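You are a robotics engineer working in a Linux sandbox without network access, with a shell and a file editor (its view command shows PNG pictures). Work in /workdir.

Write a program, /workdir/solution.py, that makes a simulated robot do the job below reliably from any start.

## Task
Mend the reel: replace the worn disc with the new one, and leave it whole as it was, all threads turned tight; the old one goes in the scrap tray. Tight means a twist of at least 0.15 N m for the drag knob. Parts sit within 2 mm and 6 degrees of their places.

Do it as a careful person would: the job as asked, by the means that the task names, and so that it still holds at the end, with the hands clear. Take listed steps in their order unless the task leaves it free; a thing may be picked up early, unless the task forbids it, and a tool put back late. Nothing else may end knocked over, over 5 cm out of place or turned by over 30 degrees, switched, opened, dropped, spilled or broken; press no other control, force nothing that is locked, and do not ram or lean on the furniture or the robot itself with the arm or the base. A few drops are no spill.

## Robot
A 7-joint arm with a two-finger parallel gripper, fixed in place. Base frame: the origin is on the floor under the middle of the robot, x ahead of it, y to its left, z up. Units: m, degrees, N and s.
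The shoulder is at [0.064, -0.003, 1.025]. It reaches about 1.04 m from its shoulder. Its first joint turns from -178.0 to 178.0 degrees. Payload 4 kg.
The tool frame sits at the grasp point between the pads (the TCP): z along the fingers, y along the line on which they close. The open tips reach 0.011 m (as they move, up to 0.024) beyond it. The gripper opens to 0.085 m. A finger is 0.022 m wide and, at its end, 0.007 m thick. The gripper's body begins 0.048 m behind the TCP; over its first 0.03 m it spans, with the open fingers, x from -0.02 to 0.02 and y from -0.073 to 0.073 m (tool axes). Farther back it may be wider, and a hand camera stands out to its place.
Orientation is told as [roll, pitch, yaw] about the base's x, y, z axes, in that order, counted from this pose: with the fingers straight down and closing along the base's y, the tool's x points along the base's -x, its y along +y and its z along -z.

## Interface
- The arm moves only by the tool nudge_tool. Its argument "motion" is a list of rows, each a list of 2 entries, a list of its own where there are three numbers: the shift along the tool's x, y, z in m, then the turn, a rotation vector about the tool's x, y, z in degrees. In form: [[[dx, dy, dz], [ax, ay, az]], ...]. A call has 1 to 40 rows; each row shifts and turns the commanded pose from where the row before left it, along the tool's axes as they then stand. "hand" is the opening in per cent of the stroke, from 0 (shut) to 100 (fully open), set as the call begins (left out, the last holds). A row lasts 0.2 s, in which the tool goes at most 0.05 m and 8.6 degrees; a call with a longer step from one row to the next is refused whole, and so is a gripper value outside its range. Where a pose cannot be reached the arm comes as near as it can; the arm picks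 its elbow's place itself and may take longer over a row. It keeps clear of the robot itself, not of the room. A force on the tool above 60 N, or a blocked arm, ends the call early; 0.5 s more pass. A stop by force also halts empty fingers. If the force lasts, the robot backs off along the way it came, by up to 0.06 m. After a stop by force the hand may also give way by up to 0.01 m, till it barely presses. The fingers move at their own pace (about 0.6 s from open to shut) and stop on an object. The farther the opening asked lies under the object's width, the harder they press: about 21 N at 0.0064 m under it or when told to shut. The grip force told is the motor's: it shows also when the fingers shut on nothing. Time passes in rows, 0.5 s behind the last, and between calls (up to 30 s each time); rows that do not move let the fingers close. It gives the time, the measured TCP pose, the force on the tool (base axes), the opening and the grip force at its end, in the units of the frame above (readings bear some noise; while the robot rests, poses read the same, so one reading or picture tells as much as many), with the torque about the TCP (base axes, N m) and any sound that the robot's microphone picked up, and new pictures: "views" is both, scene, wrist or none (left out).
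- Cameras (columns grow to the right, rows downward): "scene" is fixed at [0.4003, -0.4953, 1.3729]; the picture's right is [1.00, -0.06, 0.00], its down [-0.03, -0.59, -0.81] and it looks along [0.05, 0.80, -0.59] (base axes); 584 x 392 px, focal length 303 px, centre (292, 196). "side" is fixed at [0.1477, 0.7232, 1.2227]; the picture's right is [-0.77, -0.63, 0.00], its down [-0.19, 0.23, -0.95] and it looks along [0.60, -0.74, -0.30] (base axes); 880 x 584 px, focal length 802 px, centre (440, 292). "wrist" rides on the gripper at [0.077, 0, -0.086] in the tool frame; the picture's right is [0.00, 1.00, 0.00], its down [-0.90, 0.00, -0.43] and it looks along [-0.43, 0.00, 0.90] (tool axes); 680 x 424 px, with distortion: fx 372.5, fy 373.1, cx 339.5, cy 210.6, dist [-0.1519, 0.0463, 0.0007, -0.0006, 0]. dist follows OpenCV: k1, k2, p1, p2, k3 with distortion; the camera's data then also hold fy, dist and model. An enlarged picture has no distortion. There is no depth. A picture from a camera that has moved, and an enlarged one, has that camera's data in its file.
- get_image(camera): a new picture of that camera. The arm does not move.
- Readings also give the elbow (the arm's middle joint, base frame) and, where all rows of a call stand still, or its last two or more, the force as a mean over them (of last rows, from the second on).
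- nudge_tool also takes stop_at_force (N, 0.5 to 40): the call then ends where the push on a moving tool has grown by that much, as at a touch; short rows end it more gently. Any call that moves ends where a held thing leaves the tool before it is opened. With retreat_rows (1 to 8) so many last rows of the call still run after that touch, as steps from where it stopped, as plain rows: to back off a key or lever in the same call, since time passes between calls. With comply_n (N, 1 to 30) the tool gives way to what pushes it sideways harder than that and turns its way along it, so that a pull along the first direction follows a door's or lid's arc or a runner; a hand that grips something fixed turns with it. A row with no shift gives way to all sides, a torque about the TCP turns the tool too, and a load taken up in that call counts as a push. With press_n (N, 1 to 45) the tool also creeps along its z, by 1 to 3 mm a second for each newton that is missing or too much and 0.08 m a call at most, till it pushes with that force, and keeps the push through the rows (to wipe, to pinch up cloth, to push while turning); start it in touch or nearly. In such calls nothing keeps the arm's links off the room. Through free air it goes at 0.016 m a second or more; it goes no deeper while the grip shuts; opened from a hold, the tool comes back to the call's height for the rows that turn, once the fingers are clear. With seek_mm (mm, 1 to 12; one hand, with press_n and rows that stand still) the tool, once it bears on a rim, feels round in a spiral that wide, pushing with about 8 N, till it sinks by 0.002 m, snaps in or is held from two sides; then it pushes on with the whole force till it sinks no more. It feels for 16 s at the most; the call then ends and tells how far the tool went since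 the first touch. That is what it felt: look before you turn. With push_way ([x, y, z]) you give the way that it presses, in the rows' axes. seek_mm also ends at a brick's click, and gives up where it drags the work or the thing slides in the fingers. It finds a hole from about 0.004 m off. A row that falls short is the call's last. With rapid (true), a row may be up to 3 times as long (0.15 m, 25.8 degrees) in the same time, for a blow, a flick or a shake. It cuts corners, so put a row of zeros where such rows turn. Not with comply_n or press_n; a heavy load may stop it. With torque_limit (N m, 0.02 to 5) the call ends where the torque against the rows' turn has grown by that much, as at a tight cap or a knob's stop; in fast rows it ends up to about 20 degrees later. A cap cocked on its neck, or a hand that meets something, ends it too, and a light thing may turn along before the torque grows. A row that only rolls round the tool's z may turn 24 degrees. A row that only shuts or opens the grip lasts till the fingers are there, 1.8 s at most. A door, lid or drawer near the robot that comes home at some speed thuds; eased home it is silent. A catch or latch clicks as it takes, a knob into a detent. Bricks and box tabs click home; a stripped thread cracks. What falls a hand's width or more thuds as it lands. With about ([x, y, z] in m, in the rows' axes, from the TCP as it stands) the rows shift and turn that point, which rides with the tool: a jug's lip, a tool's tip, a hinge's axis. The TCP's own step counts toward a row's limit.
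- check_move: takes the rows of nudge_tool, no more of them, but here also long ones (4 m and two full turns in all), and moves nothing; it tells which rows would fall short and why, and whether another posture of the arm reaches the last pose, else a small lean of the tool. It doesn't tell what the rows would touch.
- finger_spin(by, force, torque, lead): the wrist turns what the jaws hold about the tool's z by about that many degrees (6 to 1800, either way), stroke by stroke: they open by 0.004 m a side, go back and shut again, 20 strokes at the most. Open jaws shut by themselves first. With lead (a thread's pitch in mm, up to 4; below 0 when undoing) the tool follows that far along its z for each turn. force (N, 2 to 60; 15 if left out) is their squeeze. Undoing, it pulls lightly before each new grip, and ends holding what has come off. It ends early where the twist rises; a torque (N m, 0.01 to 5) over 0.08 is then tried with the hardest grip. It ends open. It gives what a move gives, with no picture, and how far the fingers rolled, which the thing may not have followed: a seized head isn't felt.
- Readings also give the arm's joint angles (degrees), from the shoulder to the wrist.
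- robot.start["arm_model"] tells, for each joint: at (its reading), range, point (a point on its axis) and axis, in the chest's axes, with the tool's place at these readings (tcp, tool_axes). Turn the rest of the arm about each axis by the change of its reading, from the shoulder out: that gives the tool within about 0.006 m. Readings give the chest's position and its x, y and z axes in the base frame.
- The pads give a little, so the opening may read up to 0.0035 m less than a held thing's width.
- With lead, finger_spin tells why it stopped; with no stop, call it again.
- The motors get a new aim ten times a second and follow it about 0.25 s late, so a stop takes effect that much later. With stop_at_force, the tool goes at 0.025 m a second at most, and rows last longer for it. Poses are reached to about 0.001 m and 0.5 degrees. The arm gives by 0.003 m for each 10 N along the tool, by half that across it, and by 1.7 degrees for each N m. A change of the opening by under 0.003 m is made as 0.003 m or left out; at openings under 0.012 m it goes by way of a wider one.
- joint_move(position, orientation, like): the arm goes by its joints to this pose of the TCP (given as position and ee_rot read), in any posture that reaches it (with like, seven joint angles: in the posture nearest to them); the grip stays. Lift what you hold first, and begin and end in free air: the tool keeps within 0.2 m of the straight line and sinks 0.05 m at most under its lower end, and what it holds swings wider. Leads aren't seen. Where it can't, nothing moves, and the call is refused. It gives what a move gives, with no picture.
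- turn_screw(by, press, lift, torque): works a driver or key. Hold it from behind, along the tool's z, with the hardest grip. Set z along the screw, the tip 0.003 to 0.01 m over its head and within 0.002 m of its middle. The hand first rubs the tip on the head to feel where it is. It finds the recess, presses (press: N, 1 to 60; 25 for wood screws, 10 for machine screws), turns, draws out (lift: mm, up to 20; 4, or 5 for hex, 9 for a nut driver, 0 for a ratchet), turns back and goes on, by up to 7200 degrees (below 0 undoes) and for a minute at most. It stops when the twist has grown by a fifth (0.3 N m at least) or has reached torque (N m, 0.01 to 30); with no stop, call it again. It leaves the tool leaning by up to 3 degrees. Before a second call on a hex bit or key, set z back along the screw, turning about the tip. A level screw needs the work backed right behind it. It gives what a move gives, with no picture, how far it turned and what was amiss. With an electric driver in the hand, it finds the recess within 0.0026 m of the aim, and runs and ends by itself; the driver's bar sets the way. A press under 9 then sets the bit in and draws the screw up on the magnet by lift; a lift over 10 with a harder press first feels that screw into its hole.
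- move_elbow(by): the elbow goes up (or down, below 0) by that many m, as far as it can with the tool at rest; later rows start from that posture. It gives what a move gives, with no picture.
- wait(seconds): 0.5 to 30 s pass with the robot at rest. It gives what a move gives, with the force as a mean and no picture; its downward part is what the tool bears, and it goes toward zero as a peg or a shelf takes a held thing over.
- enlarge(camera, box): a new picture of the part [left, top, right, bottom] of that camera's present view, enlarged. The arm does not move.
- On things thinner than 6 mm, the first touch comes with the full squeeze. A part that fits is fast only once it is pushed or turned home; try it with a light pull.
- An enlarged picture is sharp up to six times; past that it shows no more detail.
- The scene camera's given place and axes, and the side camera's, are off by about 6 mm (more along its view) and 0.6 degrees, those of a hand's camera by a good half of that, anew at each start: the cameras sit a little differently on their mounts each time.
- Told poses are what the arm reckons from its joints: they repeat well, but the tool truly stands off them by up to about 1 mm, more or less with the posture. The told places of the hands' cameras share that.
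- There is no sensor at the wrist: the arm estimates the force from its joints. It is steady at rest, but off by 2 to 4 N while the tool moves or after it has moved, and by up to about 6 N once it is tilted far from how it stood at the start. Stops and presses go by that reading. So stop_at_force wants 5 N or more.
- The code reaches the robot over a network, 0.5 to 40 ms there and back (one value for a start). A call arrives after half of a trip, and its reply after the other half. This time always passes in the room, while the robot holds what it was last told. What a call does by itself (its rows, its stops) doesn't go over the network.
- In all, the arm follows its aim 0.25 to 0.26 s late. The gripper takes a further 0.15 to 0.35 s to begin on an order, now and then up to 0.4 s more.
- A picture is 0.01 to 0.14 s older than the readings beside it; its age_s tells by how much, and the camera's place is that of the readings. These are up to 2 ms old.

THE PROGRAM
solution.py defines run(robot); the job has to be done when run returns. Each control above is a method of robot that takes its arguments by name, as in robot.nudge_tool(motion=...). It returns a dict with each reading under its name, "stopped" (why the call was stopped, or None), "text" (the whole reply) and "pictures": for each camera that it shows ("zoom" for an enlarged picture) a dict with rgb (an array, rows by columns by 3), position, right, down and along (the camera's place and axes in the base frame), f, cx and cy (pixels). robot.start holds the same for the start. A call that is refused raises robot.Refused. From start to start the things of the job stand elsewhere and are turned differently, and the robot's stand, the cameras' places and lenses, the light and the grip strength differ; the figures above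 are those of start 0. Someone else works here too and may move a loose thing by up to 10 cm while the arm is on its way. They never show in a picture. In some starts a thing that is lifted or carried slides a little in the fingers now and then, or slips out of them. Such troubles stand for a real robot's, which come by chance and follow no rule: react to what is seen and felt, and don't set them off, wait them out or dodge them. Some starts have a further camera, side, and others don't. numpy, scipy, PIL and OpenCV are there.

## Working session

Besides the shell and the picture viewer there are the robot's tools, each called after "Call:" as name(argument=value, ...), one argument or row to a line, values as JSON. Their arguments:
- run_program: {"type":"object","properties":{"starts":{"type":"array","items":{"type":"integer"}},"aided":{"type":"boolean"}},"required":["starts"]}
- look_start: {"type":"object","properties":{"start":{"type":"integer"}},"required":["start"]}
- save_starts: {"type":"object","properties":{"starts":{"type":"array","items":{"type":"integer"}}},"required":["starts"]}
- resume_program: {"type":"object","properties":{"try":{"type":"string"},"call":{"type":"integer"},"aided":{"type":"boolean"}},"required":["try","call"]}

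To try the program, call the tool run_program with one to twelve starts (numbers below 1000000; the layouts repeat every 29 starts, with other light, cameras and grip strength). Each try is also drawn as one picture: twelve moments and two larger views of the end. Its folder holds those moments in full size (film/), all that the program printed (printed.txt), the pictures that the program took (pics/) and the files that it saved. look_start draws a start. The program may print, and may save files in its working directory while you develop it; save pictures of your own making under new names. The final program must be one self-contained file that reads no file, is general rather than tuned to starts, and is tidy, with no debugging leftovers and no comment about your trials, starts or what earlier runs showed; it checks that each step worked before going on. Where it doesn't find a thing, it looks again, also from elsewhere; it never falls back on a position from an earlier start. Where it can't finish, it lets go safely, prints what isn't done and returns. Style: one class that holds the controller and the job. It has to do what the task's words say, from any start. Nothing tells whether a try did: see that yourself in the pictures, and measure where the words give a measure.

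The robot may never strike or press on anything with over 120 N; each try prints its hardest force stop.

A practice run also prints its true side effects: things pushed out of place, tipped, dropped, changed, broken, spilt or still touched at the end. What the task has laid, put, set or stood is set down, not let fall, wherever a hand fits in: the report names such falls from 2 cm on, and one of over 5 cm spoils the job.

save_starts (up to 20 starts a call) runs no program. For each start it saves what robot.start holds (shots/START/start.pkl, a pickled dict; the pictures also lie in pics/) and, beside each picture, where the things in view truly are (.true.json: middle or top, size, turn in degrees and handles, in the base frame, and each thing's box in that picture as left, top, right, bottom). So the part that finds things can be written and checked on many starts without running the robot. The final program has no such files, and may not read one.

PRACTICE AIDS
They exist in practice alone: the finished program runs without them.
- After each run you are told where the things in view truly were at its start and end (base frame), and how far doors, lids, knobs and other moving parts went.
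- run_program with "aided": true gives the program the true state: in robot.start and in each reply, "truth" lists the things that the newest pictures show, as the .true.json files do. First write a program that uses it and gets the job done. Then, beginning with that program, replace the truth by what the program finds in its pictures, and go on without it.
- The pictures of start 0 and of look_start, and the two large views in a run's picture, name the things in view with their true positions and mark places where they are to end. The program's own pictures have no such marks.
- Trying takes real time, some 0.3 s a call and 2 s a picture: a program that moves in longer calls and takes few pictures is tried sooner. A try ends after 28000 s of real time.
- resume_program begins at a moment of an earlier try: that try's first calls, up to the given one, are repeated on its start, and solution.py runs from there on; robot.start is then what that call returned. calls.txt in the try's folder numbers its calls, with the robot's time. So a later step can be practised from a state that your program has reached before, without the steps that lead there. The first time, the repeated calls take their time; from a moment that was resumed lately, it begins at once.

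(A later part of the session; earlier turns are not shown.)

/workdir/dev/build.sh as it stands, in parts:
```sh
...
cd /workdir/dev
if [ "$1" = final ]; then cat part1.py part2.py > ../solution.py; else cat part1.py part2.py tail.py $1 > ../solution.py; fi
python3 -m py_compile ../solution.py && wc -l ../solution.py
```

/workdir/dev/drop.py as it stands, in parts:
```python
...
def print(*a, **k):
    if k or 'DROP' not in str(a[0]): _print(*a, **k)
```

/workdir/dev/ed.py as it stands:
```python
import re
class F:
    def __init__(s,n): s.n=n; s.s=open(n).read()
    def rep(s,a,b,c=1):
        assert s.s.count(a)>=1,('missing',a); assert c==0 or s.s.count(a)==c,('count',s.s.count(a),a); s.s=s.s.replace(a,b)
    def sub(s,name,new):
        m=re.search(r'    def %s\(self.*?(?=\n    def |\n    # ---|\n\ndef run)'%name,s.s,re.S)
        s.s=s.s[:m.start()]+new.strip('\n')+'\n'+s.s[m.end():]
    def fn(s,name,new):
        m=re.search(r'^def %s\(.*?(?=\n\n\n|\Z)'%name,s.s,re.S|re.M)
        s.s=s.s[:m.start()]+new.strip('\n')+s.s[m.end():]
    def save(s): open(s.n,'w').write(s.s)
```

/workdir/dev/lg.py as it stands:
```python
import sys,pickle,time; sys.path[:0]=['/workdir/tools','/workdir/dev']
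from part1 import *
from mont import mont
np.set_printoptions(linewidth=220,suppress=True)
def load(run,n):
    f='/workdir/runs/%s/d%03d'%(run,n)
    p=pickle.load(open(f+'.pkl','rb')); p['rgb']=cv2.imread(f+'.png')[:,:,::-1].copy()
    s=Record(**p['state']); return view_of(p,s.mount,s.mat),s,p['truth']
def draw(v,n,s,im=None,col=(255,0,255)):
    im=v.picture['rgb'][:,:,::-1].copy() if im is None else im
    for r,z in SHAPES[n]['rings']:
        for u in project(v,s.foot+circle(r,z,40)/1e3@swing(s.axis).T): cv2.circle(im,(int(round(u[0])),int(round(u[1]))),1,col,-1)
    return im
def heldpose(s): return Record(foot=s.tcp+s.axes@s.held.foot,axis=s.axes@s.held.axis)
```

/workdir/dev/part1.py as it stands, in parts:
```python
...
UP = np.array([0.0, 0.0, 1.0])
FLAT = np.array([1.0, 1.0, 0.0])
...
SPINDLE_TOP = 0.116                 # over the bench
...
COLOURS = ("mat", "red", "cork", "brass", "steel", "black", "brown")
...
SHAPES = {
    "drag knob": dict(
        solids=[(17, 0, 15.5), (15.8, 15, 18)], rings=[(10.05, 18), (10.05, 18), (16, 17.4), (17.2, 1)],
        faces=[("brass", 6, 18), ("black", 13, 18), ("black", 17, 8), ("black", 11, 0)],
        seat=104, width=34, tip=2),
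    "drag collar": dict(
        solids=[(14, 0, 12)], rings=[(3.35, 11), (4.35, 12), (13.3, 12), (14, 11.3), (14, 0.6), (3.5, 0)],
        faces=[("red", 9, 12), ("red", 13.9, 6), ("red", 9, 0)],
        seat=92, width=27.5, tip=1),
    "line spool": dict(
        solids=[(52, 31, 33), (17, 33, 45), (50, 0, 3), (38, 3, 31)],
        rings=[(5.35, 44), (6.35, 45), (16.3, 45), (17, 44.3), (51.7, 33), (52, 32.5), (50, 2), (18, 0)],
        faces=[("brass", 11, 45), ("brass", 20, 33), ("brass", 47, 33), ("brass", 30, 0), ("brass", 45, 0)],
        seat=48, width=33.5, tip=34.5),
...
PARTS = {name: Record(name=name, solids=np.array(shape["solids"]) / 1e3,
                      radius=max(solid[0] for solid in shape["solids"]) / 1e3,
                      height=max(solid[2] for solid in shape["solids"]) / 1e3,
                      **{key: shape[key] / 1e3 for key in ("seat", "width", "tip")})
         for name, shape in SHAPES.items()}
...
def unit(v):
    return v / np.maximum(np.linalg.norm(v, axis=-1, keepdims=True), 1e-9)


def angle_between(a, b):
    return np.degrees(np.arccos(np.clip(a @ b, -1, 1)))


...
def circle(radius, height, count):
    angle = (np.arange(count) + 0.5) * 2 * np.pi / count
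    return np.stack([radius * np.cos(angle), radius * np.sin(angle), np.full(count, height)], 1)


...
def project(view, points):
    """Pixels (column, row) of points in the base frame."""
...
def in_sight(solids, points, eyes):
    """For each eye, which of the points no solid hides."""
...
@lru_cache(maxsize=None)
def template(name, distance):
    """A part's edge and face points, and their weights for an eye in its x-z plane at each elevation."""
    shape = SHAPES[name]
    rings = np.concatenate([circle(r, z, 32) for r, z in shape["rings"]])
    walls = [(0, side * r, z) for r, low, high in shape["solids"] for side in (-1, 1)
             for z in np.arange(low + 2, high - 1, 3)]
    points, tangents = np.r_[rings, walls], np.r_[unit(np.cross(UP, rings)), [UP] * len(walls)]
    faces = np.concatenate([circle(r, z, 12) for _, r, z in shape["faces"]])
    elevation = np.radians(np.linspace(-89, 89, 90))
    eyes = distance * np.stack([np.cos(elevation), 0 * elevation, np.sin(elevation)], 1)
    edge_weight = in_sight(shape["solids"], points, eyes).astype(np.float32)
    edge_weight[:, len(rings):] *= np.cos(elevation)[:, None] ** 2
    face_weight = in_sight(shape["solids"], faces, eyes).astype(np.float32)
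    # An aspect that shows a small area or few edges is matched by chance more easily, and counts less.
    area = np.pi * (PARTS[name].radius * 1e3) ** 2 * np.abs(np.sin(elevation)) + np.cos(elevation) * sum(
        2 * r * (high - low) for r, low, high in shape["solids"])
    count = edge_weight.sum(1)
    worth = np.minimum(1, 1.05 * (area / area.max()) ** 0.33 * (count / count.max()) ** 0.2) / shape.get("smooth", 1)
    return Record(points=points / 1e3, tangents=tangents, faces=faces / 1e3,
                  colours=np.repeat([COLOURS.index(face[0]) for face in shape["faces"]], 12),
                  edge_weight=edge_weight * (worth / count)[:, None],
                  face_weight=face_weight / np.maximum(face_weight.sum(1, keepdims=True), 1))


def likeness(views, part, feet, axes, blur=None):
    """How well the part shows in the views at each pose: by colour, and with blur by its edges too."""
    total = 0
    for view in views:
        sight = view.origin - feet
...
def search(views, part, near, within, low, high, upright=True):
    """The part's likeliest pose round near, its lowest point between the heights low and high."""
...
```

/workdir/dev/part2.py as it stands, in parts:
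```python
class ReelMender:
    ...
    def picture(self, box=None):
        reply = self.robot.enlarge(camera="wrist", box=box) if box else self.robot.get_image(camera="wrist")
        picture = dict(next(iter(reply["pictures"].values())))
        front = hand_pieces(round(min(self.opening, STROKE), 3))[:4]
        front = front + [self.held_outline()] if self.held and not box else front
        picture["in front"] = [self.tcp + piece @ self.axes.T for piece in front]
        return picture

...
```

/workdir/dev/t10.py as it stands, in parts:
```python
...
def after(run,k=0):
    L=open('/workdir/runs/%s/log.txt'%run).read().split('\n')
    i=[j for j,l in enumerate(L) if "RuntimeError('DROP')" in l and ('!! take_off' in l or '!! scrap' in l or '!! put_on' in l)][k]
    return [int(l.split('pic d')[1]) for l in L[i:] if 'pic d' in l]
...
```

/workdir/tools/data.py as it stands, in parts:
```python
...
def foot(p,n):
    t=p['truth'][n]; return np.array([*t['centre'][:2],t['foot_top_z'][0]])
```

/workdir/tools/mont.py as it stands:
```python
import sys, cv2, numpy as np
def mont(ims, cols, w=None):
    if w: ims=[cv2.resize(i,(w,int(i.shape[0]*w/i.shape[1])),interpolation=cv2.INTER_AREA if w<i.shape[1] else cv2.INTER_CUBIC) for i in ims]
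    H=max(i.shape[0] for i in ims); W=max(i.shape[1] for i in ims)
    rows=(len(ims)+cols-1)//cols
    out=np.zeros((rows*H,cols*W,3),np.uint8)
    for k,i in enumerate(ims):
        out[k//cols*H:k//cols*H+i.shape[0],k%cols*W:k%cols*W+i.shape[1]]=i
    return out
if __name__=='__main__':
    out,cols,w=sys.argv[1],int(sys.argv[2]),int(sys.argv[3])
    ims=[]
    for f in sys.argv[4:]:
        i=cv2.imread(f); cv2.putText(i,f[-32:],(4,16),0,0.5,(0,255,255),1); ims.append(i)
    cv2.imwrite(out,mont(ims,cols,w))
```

View /workdir/view/a.png

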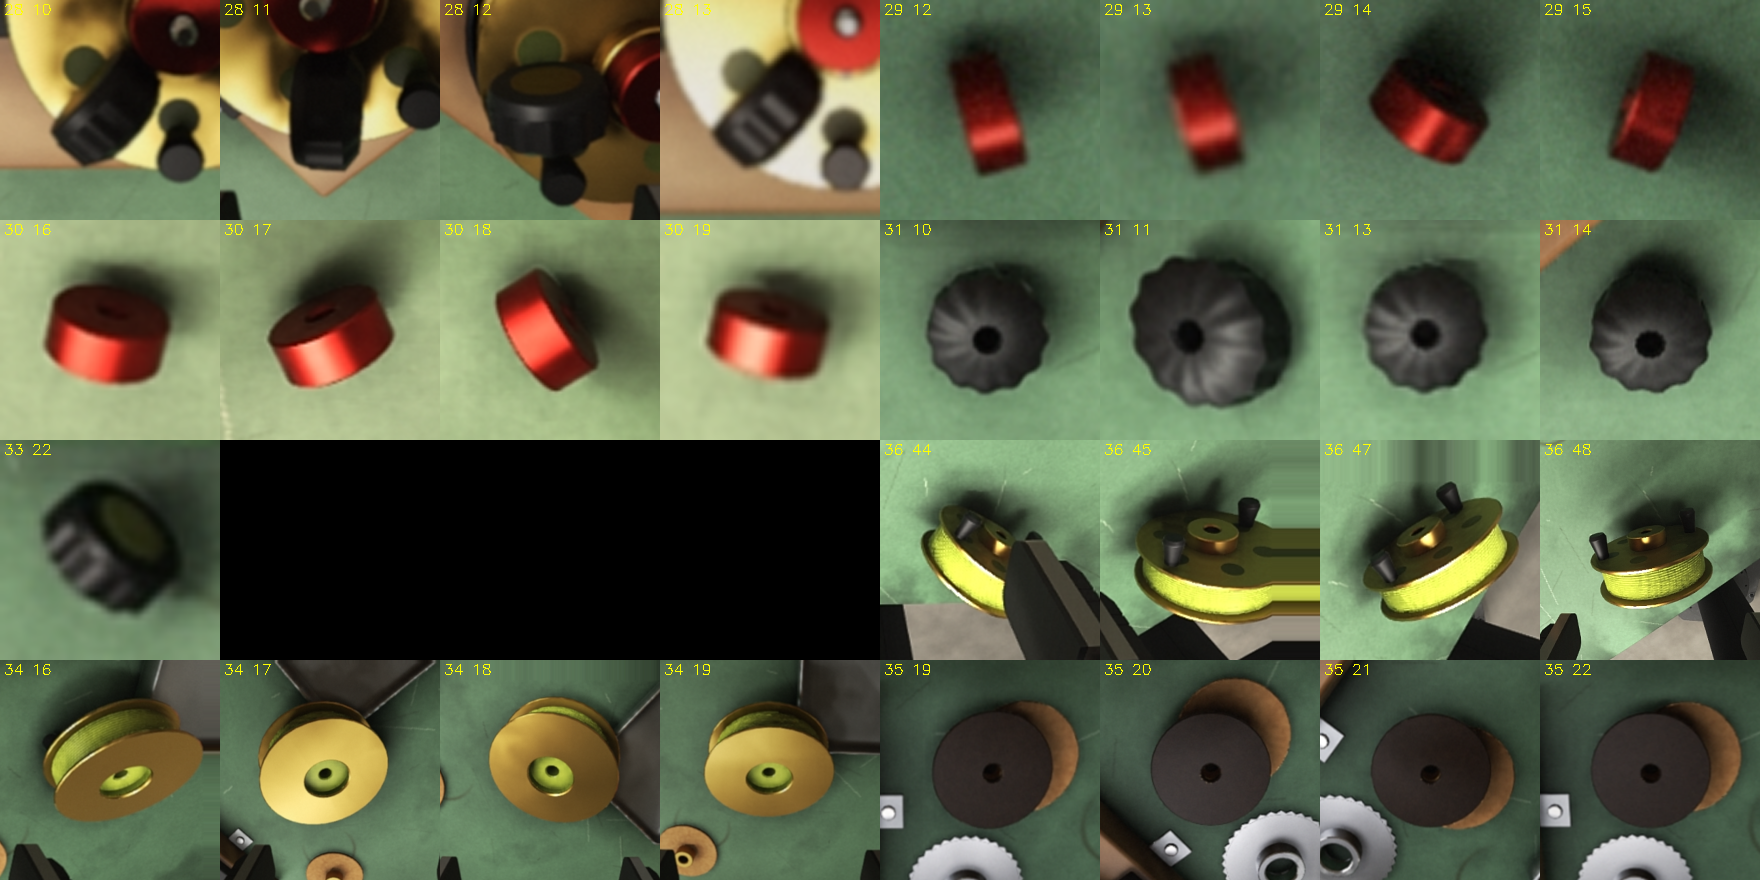

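```bash
cd /workdir/dev; python3 - <<'E'
from ed import F
f=F('part1.py')
f.fn('template','''
def template(name, distance):
    """A part's edge and face points, and their weights for an eye in its x-z plane at each elevation."""
    shape, solids = SHAPES[name], SHAPES[name]["solids"]
    rings = np.concatenate([circle(r, z, 32) for r, z in shape["rings"]])
    walls = [(0, side * r, z) for r, low, high in solids for side in (-1, 1) for z in np.arange(low + 1, high, 1.5)]
    points, tangents = np.r_[rings, walls], np.r_[unit(np.cross(UP, rings)), [UP] * len(walls)]
    faces = np.concatenate([circle(r, z, 12) for _, r, z in shape["faces"]])
    elevation = np.radians(np.linspace(-89, 89, 90))[:, None]
    sine, cosine = np.abs(np.sin(elevation)), np.cos(elevation)
    sights = np.c_[cosine, 0 * elevation, np.sin(elevation)]

    def on_wall(p):
        return np.any([(np.abs(np.hypot(p[:, 0], p[:, 1]) - r) < 0.5) & (p[:, 2] > low) & (p[:, 2] < high)
                       for r, low, high in solids], 0)

    edge_weight = in_sight(solids, points, distance * sights) * (1 - (sights @ tangents.T) ** 2)
    edge_weight *= np.where(on_wall(points), 1, np.minimum(1, 3 * sine ** 2))
    face_weight = in_sight(solids, faces, distance * sights) * np.where(
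        on_wall(faces), 2 * np.maximum(sights @ unit(faces * FLAT).T, 0) ** 2, sine ** 2)
    # An aspect that shows a small area or few edges is matched by chance more easily, and counts less.
    area = np.pi * max(solids)[0] ** 2 * sine + cosine * sum(2 * r * (high - low) for r, low, high in solids)
    count = edge_weight.sum(1, keepdims=True)
    worth = np.minimum(1, 1.05 * (area / area.max()) ** 0.33 * (count / count.max()) ** 0.1) / shape.get("smooth", 1)
    return Record(points=points / 1e3, tangents=tangents, edge_weight=edge_weight * worth / count, faces=faces / 1e3,
                  face_weight=face_weight / (face_weight.sum(1, keepdims=True) + 1e-9),
                  colours=np.repeat([COLOURS.index(face[0]) for face in shape["faces"]], 12))
''')
f.rep("solids=[(17, 0, 15.5), (15.8, 15, 18)], rings=[(10.05, 18), (10.05, 18), (16, 17.4), (17.2, 1)],","solids=[(17.3, 0, 15.5), (16, 15, 18)], rings=[(10.05, 18), (10.05, 18), (16, 17.4), (17.3, 1), (3.7, 0)],")
f.rep('("black", 17, 8)','("black", 17.3, 8)')
f.rep('("red", 13.9, 6)','("red", 14, 6)')
f.rep("(14, 0.6), (3.5, 0)]","(14, 0.7), (3.9, 0.5)]")
f.rep("solids=[(52, 31, 33), (17, 33, 45), (50, 0, 3), (38, 3, 31)]","solids=[(52, 30, 33), (17, 33, 45), (52, 0, 3), (46, 3, 30)]")
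f.rep("(50, 2), (18, 0)]","(52, 1), (16, 0)]")
f.rep('("brass", 30, 0), ("brass", 45, 0)]','("brass", 30, 0), ("brass", 45, 0),\n               ("brass", 46, 17)]')
f.save()
E
cat > t11.py <<'E'
from lg import *
from t10 import after
import part1
CASES=(('28','drag knob',None,90),('29','drag collar',None,90),('30','drag collar',None,90),('31','drag knob',None,180),('33','drag knob',None,87),('32','drag knob',None,0),('27','drag knob',None,0),('36','line spool',None,90),('34','line spool',[.658,-.052,.762],157),('35','worn disc',[.741,-.061,.745],177))
for run,name,c,tilt in CASES:
    if len(sys.argv)>1 and run not in sys.argv[1:]: continue
    run='012_start'+run; part=PARTS[name]; ns=after(run,-1)[:14]; out=[]
    for n in ns:
        v,s,t=load(run,n)
        C=np.array(c or (t[name]['centre'] if name in t else [0,0,0])); u=project(v,C); d=np.linalg.norm(v.origin-C)
        vis=(c or name in t) and 30<u[0]<650 and 30<u[1]<390 and v.shown[int(u[1]),int(u[0])] and C[2]>.7
        a=search([v],part,s.base,1.0,s.base[2],s.base[2],upright=False); b=search([v],part,s.base,0.13,s.base[2],s.base[2]+SPINDLE_TOP,upright=False)
        p=max(a,b,key=lambda p:p.score); mid=p.foot+p.axis*part.height/2
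        ok=vis and np.linalg.norm(project(v,mid)-u)*d/372<0.012
        out.append(('OK%.2f/%.0f'%(p.score,angle_between(p.axis,UP)) if ok else ('MISS' if vis else 'no')+'%.2f%s'%(p.score,np.round(mid[:2]*100).astype(int).tolist() if p.score>.4 else '')))
    print(run[-2:],name,tilt,*out,flush=True)
E
time python3 t11.py
```

```text
28 drag knob 90 MISS0.60[60, 28] OK0.59/61 MISS0.61[61, 27] MISS0.65[61, 12] no0.47[21, 13] no0.41[18, 21] no0.55[19, 22] MISS0.57[61, 13] no0.34 no0.42[72, -17] MISS0.66[61, 27] MISS0.58[61, 14] no0.36 no0.46[27, 5]
29 drag collar 90 OK0.50/92 OK0.49/94 OK0.53/104 OK0.63/92 OK0.51/90 OK0.60/91 OK0.66/93 OK0.51/149 OK0.63/91 OK0.62/92 OK0.53/91 OK0.60/90 OK0.64/92 OK0.59/161
30 drag collar 90 OK0.75/91 OK0.54/100 OK0.56/97 OK0.57/171 OK0.61/92 OK0.55/96 OK0.46/91 OK0.55/102 OK0.60/90 MISS0.42[94, 33] OK0.77/91 OK0.55/95 OK0.56/98 OK0.59/162
31 drag knob 180 OK0.80/170 OK0.85/175 no0.46[20, 20] OK0.92/177 OK0.76/171 OK0.68/173 OK0.94/175 OK0.81/173 no0.36 no0.48[20, -3] no0.50[18, 8] OK0.89/174 OK0.78/173 OK0.74/172
33 drag knob 87 no0.61[71, 18] no0.51[71, 17] no0.62[71, 17] no0.63[71, 2] no0.39 no0.42[33, 0] no0.67[71, 3] no0.43[20, -11] no0.39 no0.72[71, 3] no0.44[15, -11] no0.52[36, 5] MISS0.70[71, 17] no0.59[71, 18]
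32 drag knob 0 no0.41[56, 23] no0.40[20, 11] no0.45[17, 20] no0.52[19, 20] no0.65[56, 8] no0.24 no0.28 no0.36 no0.24 no0.35 no0.23 no0.64[56, 7] no0.26 no0.29
27 drag knob 0 OK0.84/175 OK0.85/176 OK0.85/175 OK0.85/176 OK0.85/174
36 line spool 90 no0.27 MISS0.40[65, -7] MISS0.44[70, 10] no0.40[70, 9] OK0.45/39 OK0.39/63 MISS0.33 OK0.49/24 no0.34 no0.33 no0.49[61, 87] no0.27 MISS0.40[65, -7] MISS0.46[70, 10]
34 line spool 157 OK0.57/153 OK0.61/153 MISS0.57[67, -5] OK0.69/153 MISS0.68[67, -5] OK0.67/153 OK0.68/153 MISS0.72[67, -5] OK0.66/153 OK0.68/153 MISS0.65[67, -5] OK0.55/154 OK0.71/154 MISS0.62[67, -4]
35 worn disc 177 OK0.87/176 OK0.87/179 OK0.84/177 OK0.91/177 OK0.90/178 OK0.86/177 OK0.90/178 OK0.87/177 OK0.84/178 OK0.87/175 OK0.89/177 OK0.86/177 OK0.89/178 OK0.87/177
real	3m38.169s
user	3m10.183s
sys	0m37.526s
```

```bash
cd /workdir/dev; python3 - <<'E'
from ed import F
f=F('part1.py')
f.rep('("black", 11, 0)]','("black", 11, 0), ("black", 1.5, 0)]')
f.save()
E
cat > t12.py <<'E'
from lg import *
from t10 import after
CASES=(('28','drag knob',None,90),('29','drag collar',None,90),('30','drag collar',None,90),('31','drag knob',None,180),('36','line spool',None,90),('34','line spool',[.665,-.05,.762],157))
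ims=[]; REF={}
for run,name,c,tilt in CASES:
    run='012_start'+run; part=PARTS[name]; ns=after(run,-1)[:24]; vs=[]
    for n in ns:
        v,s,t=load(run,n)
        C=np.array(c or (t[name]['centre'] if name in t else [0,0,0])); u=project(v,C); d=np.linalg.norm(v.origin-C)
        if (c or name in t) and 60<u[0]<620 and 60<u[1]<360 and v.shown[int(u[1]),int(u[0])] and C[2]>.7 and d<.36: vs.append(v); CC=C
    vs=vs[:4]
    p=max((search(vs,part,CC,0.015,CC[2]-part.radius-.003,CC[2],upright=False) for _ in range(2)),key=lambda p:p.score); REF[run]=p
    mid=p.foot+p.axis*part.height/2
    print(run,name,np.round((mid-CC)*1e3,1),'tilt %.0f'%angle_between(p.axis,UP),'%.2f'%p.score,[('%.2f'%likeness([v],part,p.foot[None],p.axis[None],0.0004)[0],'%.2f'%likeness([v],part,p.foot[None],p.axis[None])[0]) for v in vs])
    got=[]
    for v in vs:
        u=project(v,mid); d=np.linalg.norm(v.origin-mid); h=int(part.radius*1.6/d*372); k=220/(2*h)
        im=cv2.resize(cv2.getRectSubPix(v.picture['rgb'][:,:,::-1].copy(),(2*h,2*h),(float(u[0]),float(u[1]))),(220,220),interpolation=cv2.INTER_CUBIC)
        sight=v.origin-p.foot; m=template(name,30*int(np.linalg.norm(sight)/.03+1)); ac=unit(np.cross(p.axis,sight)); Fm=np.stack([np.cross(ac,p.axis),ac,p.axis]); row=int((np.degrees(np.arcsin(unit(sight)@p.axis))+90)//2)
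        for P,W,col in ((m.points,m.edge_weight[row],(255,0,255)),(m.faces,m.face_weight[row],(255,255,0))):
            for q,w in zip(project(v,p.foot+P@Fm),W):
                if w>0.25*W.max(): cv2.circle(im,tuple(int(x) for x in (q-u)*k+110),1,col,-1)
        got.append(im)
    ims+=(got+[np.zeros((220,220,3),np.uint8)]*4)[:4]
cv2.imwrite('/workdir/view/a.png',mont(ims,8)); pickle.dump(REF,open('ref.pkl','wb'))
E
time python3 t12.py
```

```text
012_start28 drag knob [-0.4  0.5 -1.2] tilt 91 0.50 [('0.40', '0.89'), ('0.48', '0.94'), ('0.60', '0.77'), ('0.52', '0.76')]
012_start29 drag collar [-0.2 -0.2 -0.2] tilt 90 0.53 [('0.37', '0.95'), ('0.60', '0.80'), ('0.57', '0.92'), ('0.59', '0.80')]
012_start30 drag collar [-0.7  0.3 -0.1] tilt 90 0.55 [('0.73', '0.94'), ('0.44', '0.54'), ('0.56', '0.90'), ('0.48', '0.58')]
012_start31 drag knob [  0.    0.  -11.3] tilt 0 0.00 [('-0.00', '0.00'), ('0.00', '0.00'), ('-0.00', '0.00'), ('-0.00', '0.00')]
012_start36 line spool [ -9.2   2.6 -13.5] tilt 58 0.28 [('0.34', '0.79'), ('0.25', '0.74'), ('0.34', '0.79'), ('0.19', '0.74')]
012_start34 line spool [2.2 6.2 1.7] tilt 154 0.61 [('0.52', '1.00'), ('0.61', '1.00'), ('0.64', '1.00'), ('0.66', '1.00')]
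real	0m47.418s
user	0m40.511s
sys	0m6.976s
```

View /workdir/view/a.png

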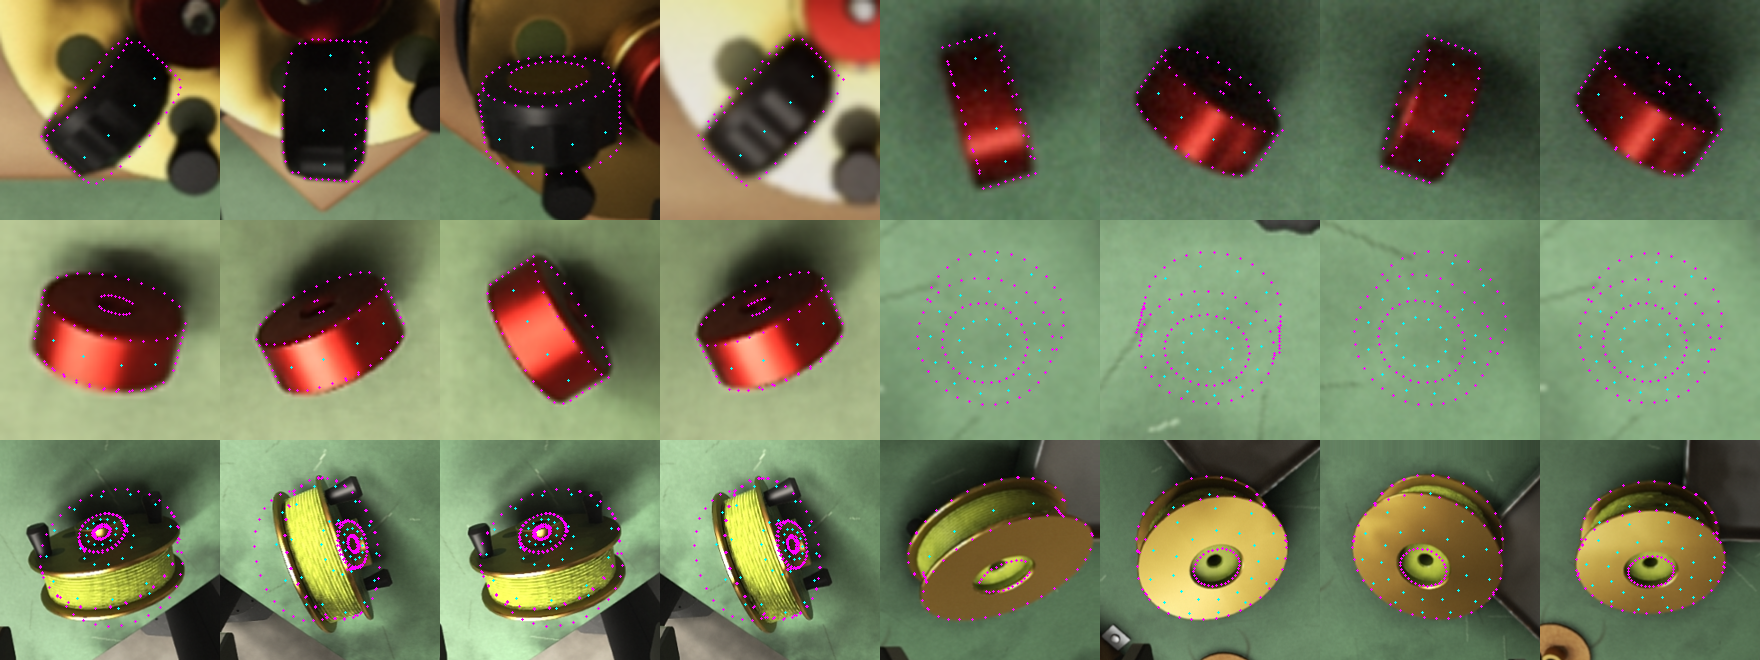

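```bash
cd /workdir/runs; grep -B7 -A0 "pick RuntimeError('the fingers met" 012_start36/log.txt | cut -c1-150 | sed 's/   */ /g'; grep -A8 "tilt180" 012_start36/log.txt | grep -m1 -A12 '= find' | head -1; grep -c . 012_start36/log.txt; grep -B12 "take_off line spool" 012_start36/log.txt | head -14 | cut -c1-150 | sed 's/   */ /g'
```

```text
 296.5 = find foot[703.4, 135.4, 808.8] tilt1.2 s0.55 TRUE [0.703, 0.136, 0.816] z[0.81, 0.822] tilt180 yaw119.0
 296.5 pick drag collar foot[703.4, 135.4, 808.8] tilt1.2 s0.55
 296.5 = plan_grasp ([703.1, 135.8, 833.8],yl[147.0, -1.0, -1.0]) 
 301.6 #53 [702.5, 137.4, 888.8] [0, 1, 147] o42.2 F [-0.4, -1.2, -1.2] j3 16 j7 -39 
 301.6 #54 pic d015
 301.6 . refine foot[703.1, 135.3, 808.8] tilt1.2 s0.85
 304.9 #55 [702.4, 135.9, 843.3] [1, 1, 147] o42.2 F [-0.3, 1.3, -0.9] j3 16 j7 -38 STOP
 304.9 !! pick RuntimeError('the fingers met something on the way to the drag collar')
--
 325.7 = find foot[702.4, 134.9, 807.6] tilt2.1 s0.75 TRUE [0.703, 0.136, 0.816] z[0.81, 0.822] tilt180 yaw119.0
 325.7 pick drag collar foot[702.4, 134.9, 807.6] tilt2.1 s0.75
 325.7 = plan_grasp ([701.2, 136.6, 833.6],yl[147.0, -4.0, -3.0]) 
 330.9 #70 [697.0, 140.8, 886.5] [1, 5, 147] o41.4 F [-1.2, -0.9, -1.6] j3 13 j7 -42 
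 330.9 #71 pic d022
 330.9 . refine foot[702.5, 135.5, 807.6] tilt2.1 s0.78
 334.2 #72 [701.5, 137.5, 842.2] [2, 5, 147] o41.4 F [-0.2, -1.3, -1.3] j3 13 j7 -42 STOP
 334.2 !! pick RuntimeError('the fingers met something on the way to the drag collar')
--
 355.1 = find foot[703.0, 135.3, 808.9] tilt2.0 s0.66 TRUE [0.703, 0.136, 0.816] z[0.81, 0.822] tilt180 yaw119.0
 355.1 pick drag collar foot[703.0, 135.3, 808.9] tilt2.0 s0.66
 355.1 = plan_grasp ([703.5, 137.3, 834.9],yl[-123.0, -5.0, 1.0]) 
 358.9 #87 [704.0, 142.3, 890.0] [2, -5, -123] o42.2 F [-1.3, -2.6, -1.3] j3 -9 j7 38 
 358.9 #88 pic d029
 358.9 . refine foot[703.7, 135.6, 809.0] tilt2.0 s0.79
 362.1 #89 [706.4, 137.0, 841.3] [2, -5, -123] o42.6 F [-3.7, -1.9, 7.8] j3 -8 j7 38 
 362.1 !! pick RuntimeError('the fingers met something on the way to the drag collar')
 296.5   = find foot[703.4, 135.4, 808.8] tilt1.2 s0.55 TRUE [0.703, 0.136, 0.816] z[0.81, 0.822] tilt180 yaw119.0
618
 407.6 = parking_spot [660.1, 269.2, 729.3] 
 410.6 #117 [661.7, 269.9, 768.0] [0, -6, -156] o28.1 F [0.6, -1.4, -1.5] j3 -6 j7 -2 
 410.6 set_down 0.0300
 413.2 #118 [662.3, 270.6, 755.5] [0, -6, -156] o28.1 F [0.1, 0.4, 0.2] j3 -6 j7 -2 STOP
 414.3 #119 [662.3, 270.6, 755.5] [0, -6, -156] o42.2 F [0.2, 0.6, -0.3] j3 -6 j7 -2 
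 415.9 #120 [667.1, 273.1, 805.5] [0, -6, -156] o42.2 F [0.0, 0.6, -1.4] j3 -6 j7 -1 
 415.9 find drag collar
 418.0 #121 [660.4, 269.1, 904.4] [0, 0, 180] o85.1 F [-0.6, 1.8, -2.3] j3 -3 j7 -25 
 418.0 #122 pic d041
 418.0 = spot_on_spindle foot[710.1, 99.2, 827.3] tilt0.0 s0.00 
 418.0 = spot_on_bench foot[658.3, 270.0, 729.3] tilt0.0 s0.65 
 418.0 = find foot[658.3, 270.0, 729.3] tilt0.0 s0.65 TRUE [0.66, 0.27, 0.736] z[0.73, 0.742] tilt180 yaw41.0
 418.0 take_off line spool
--
```

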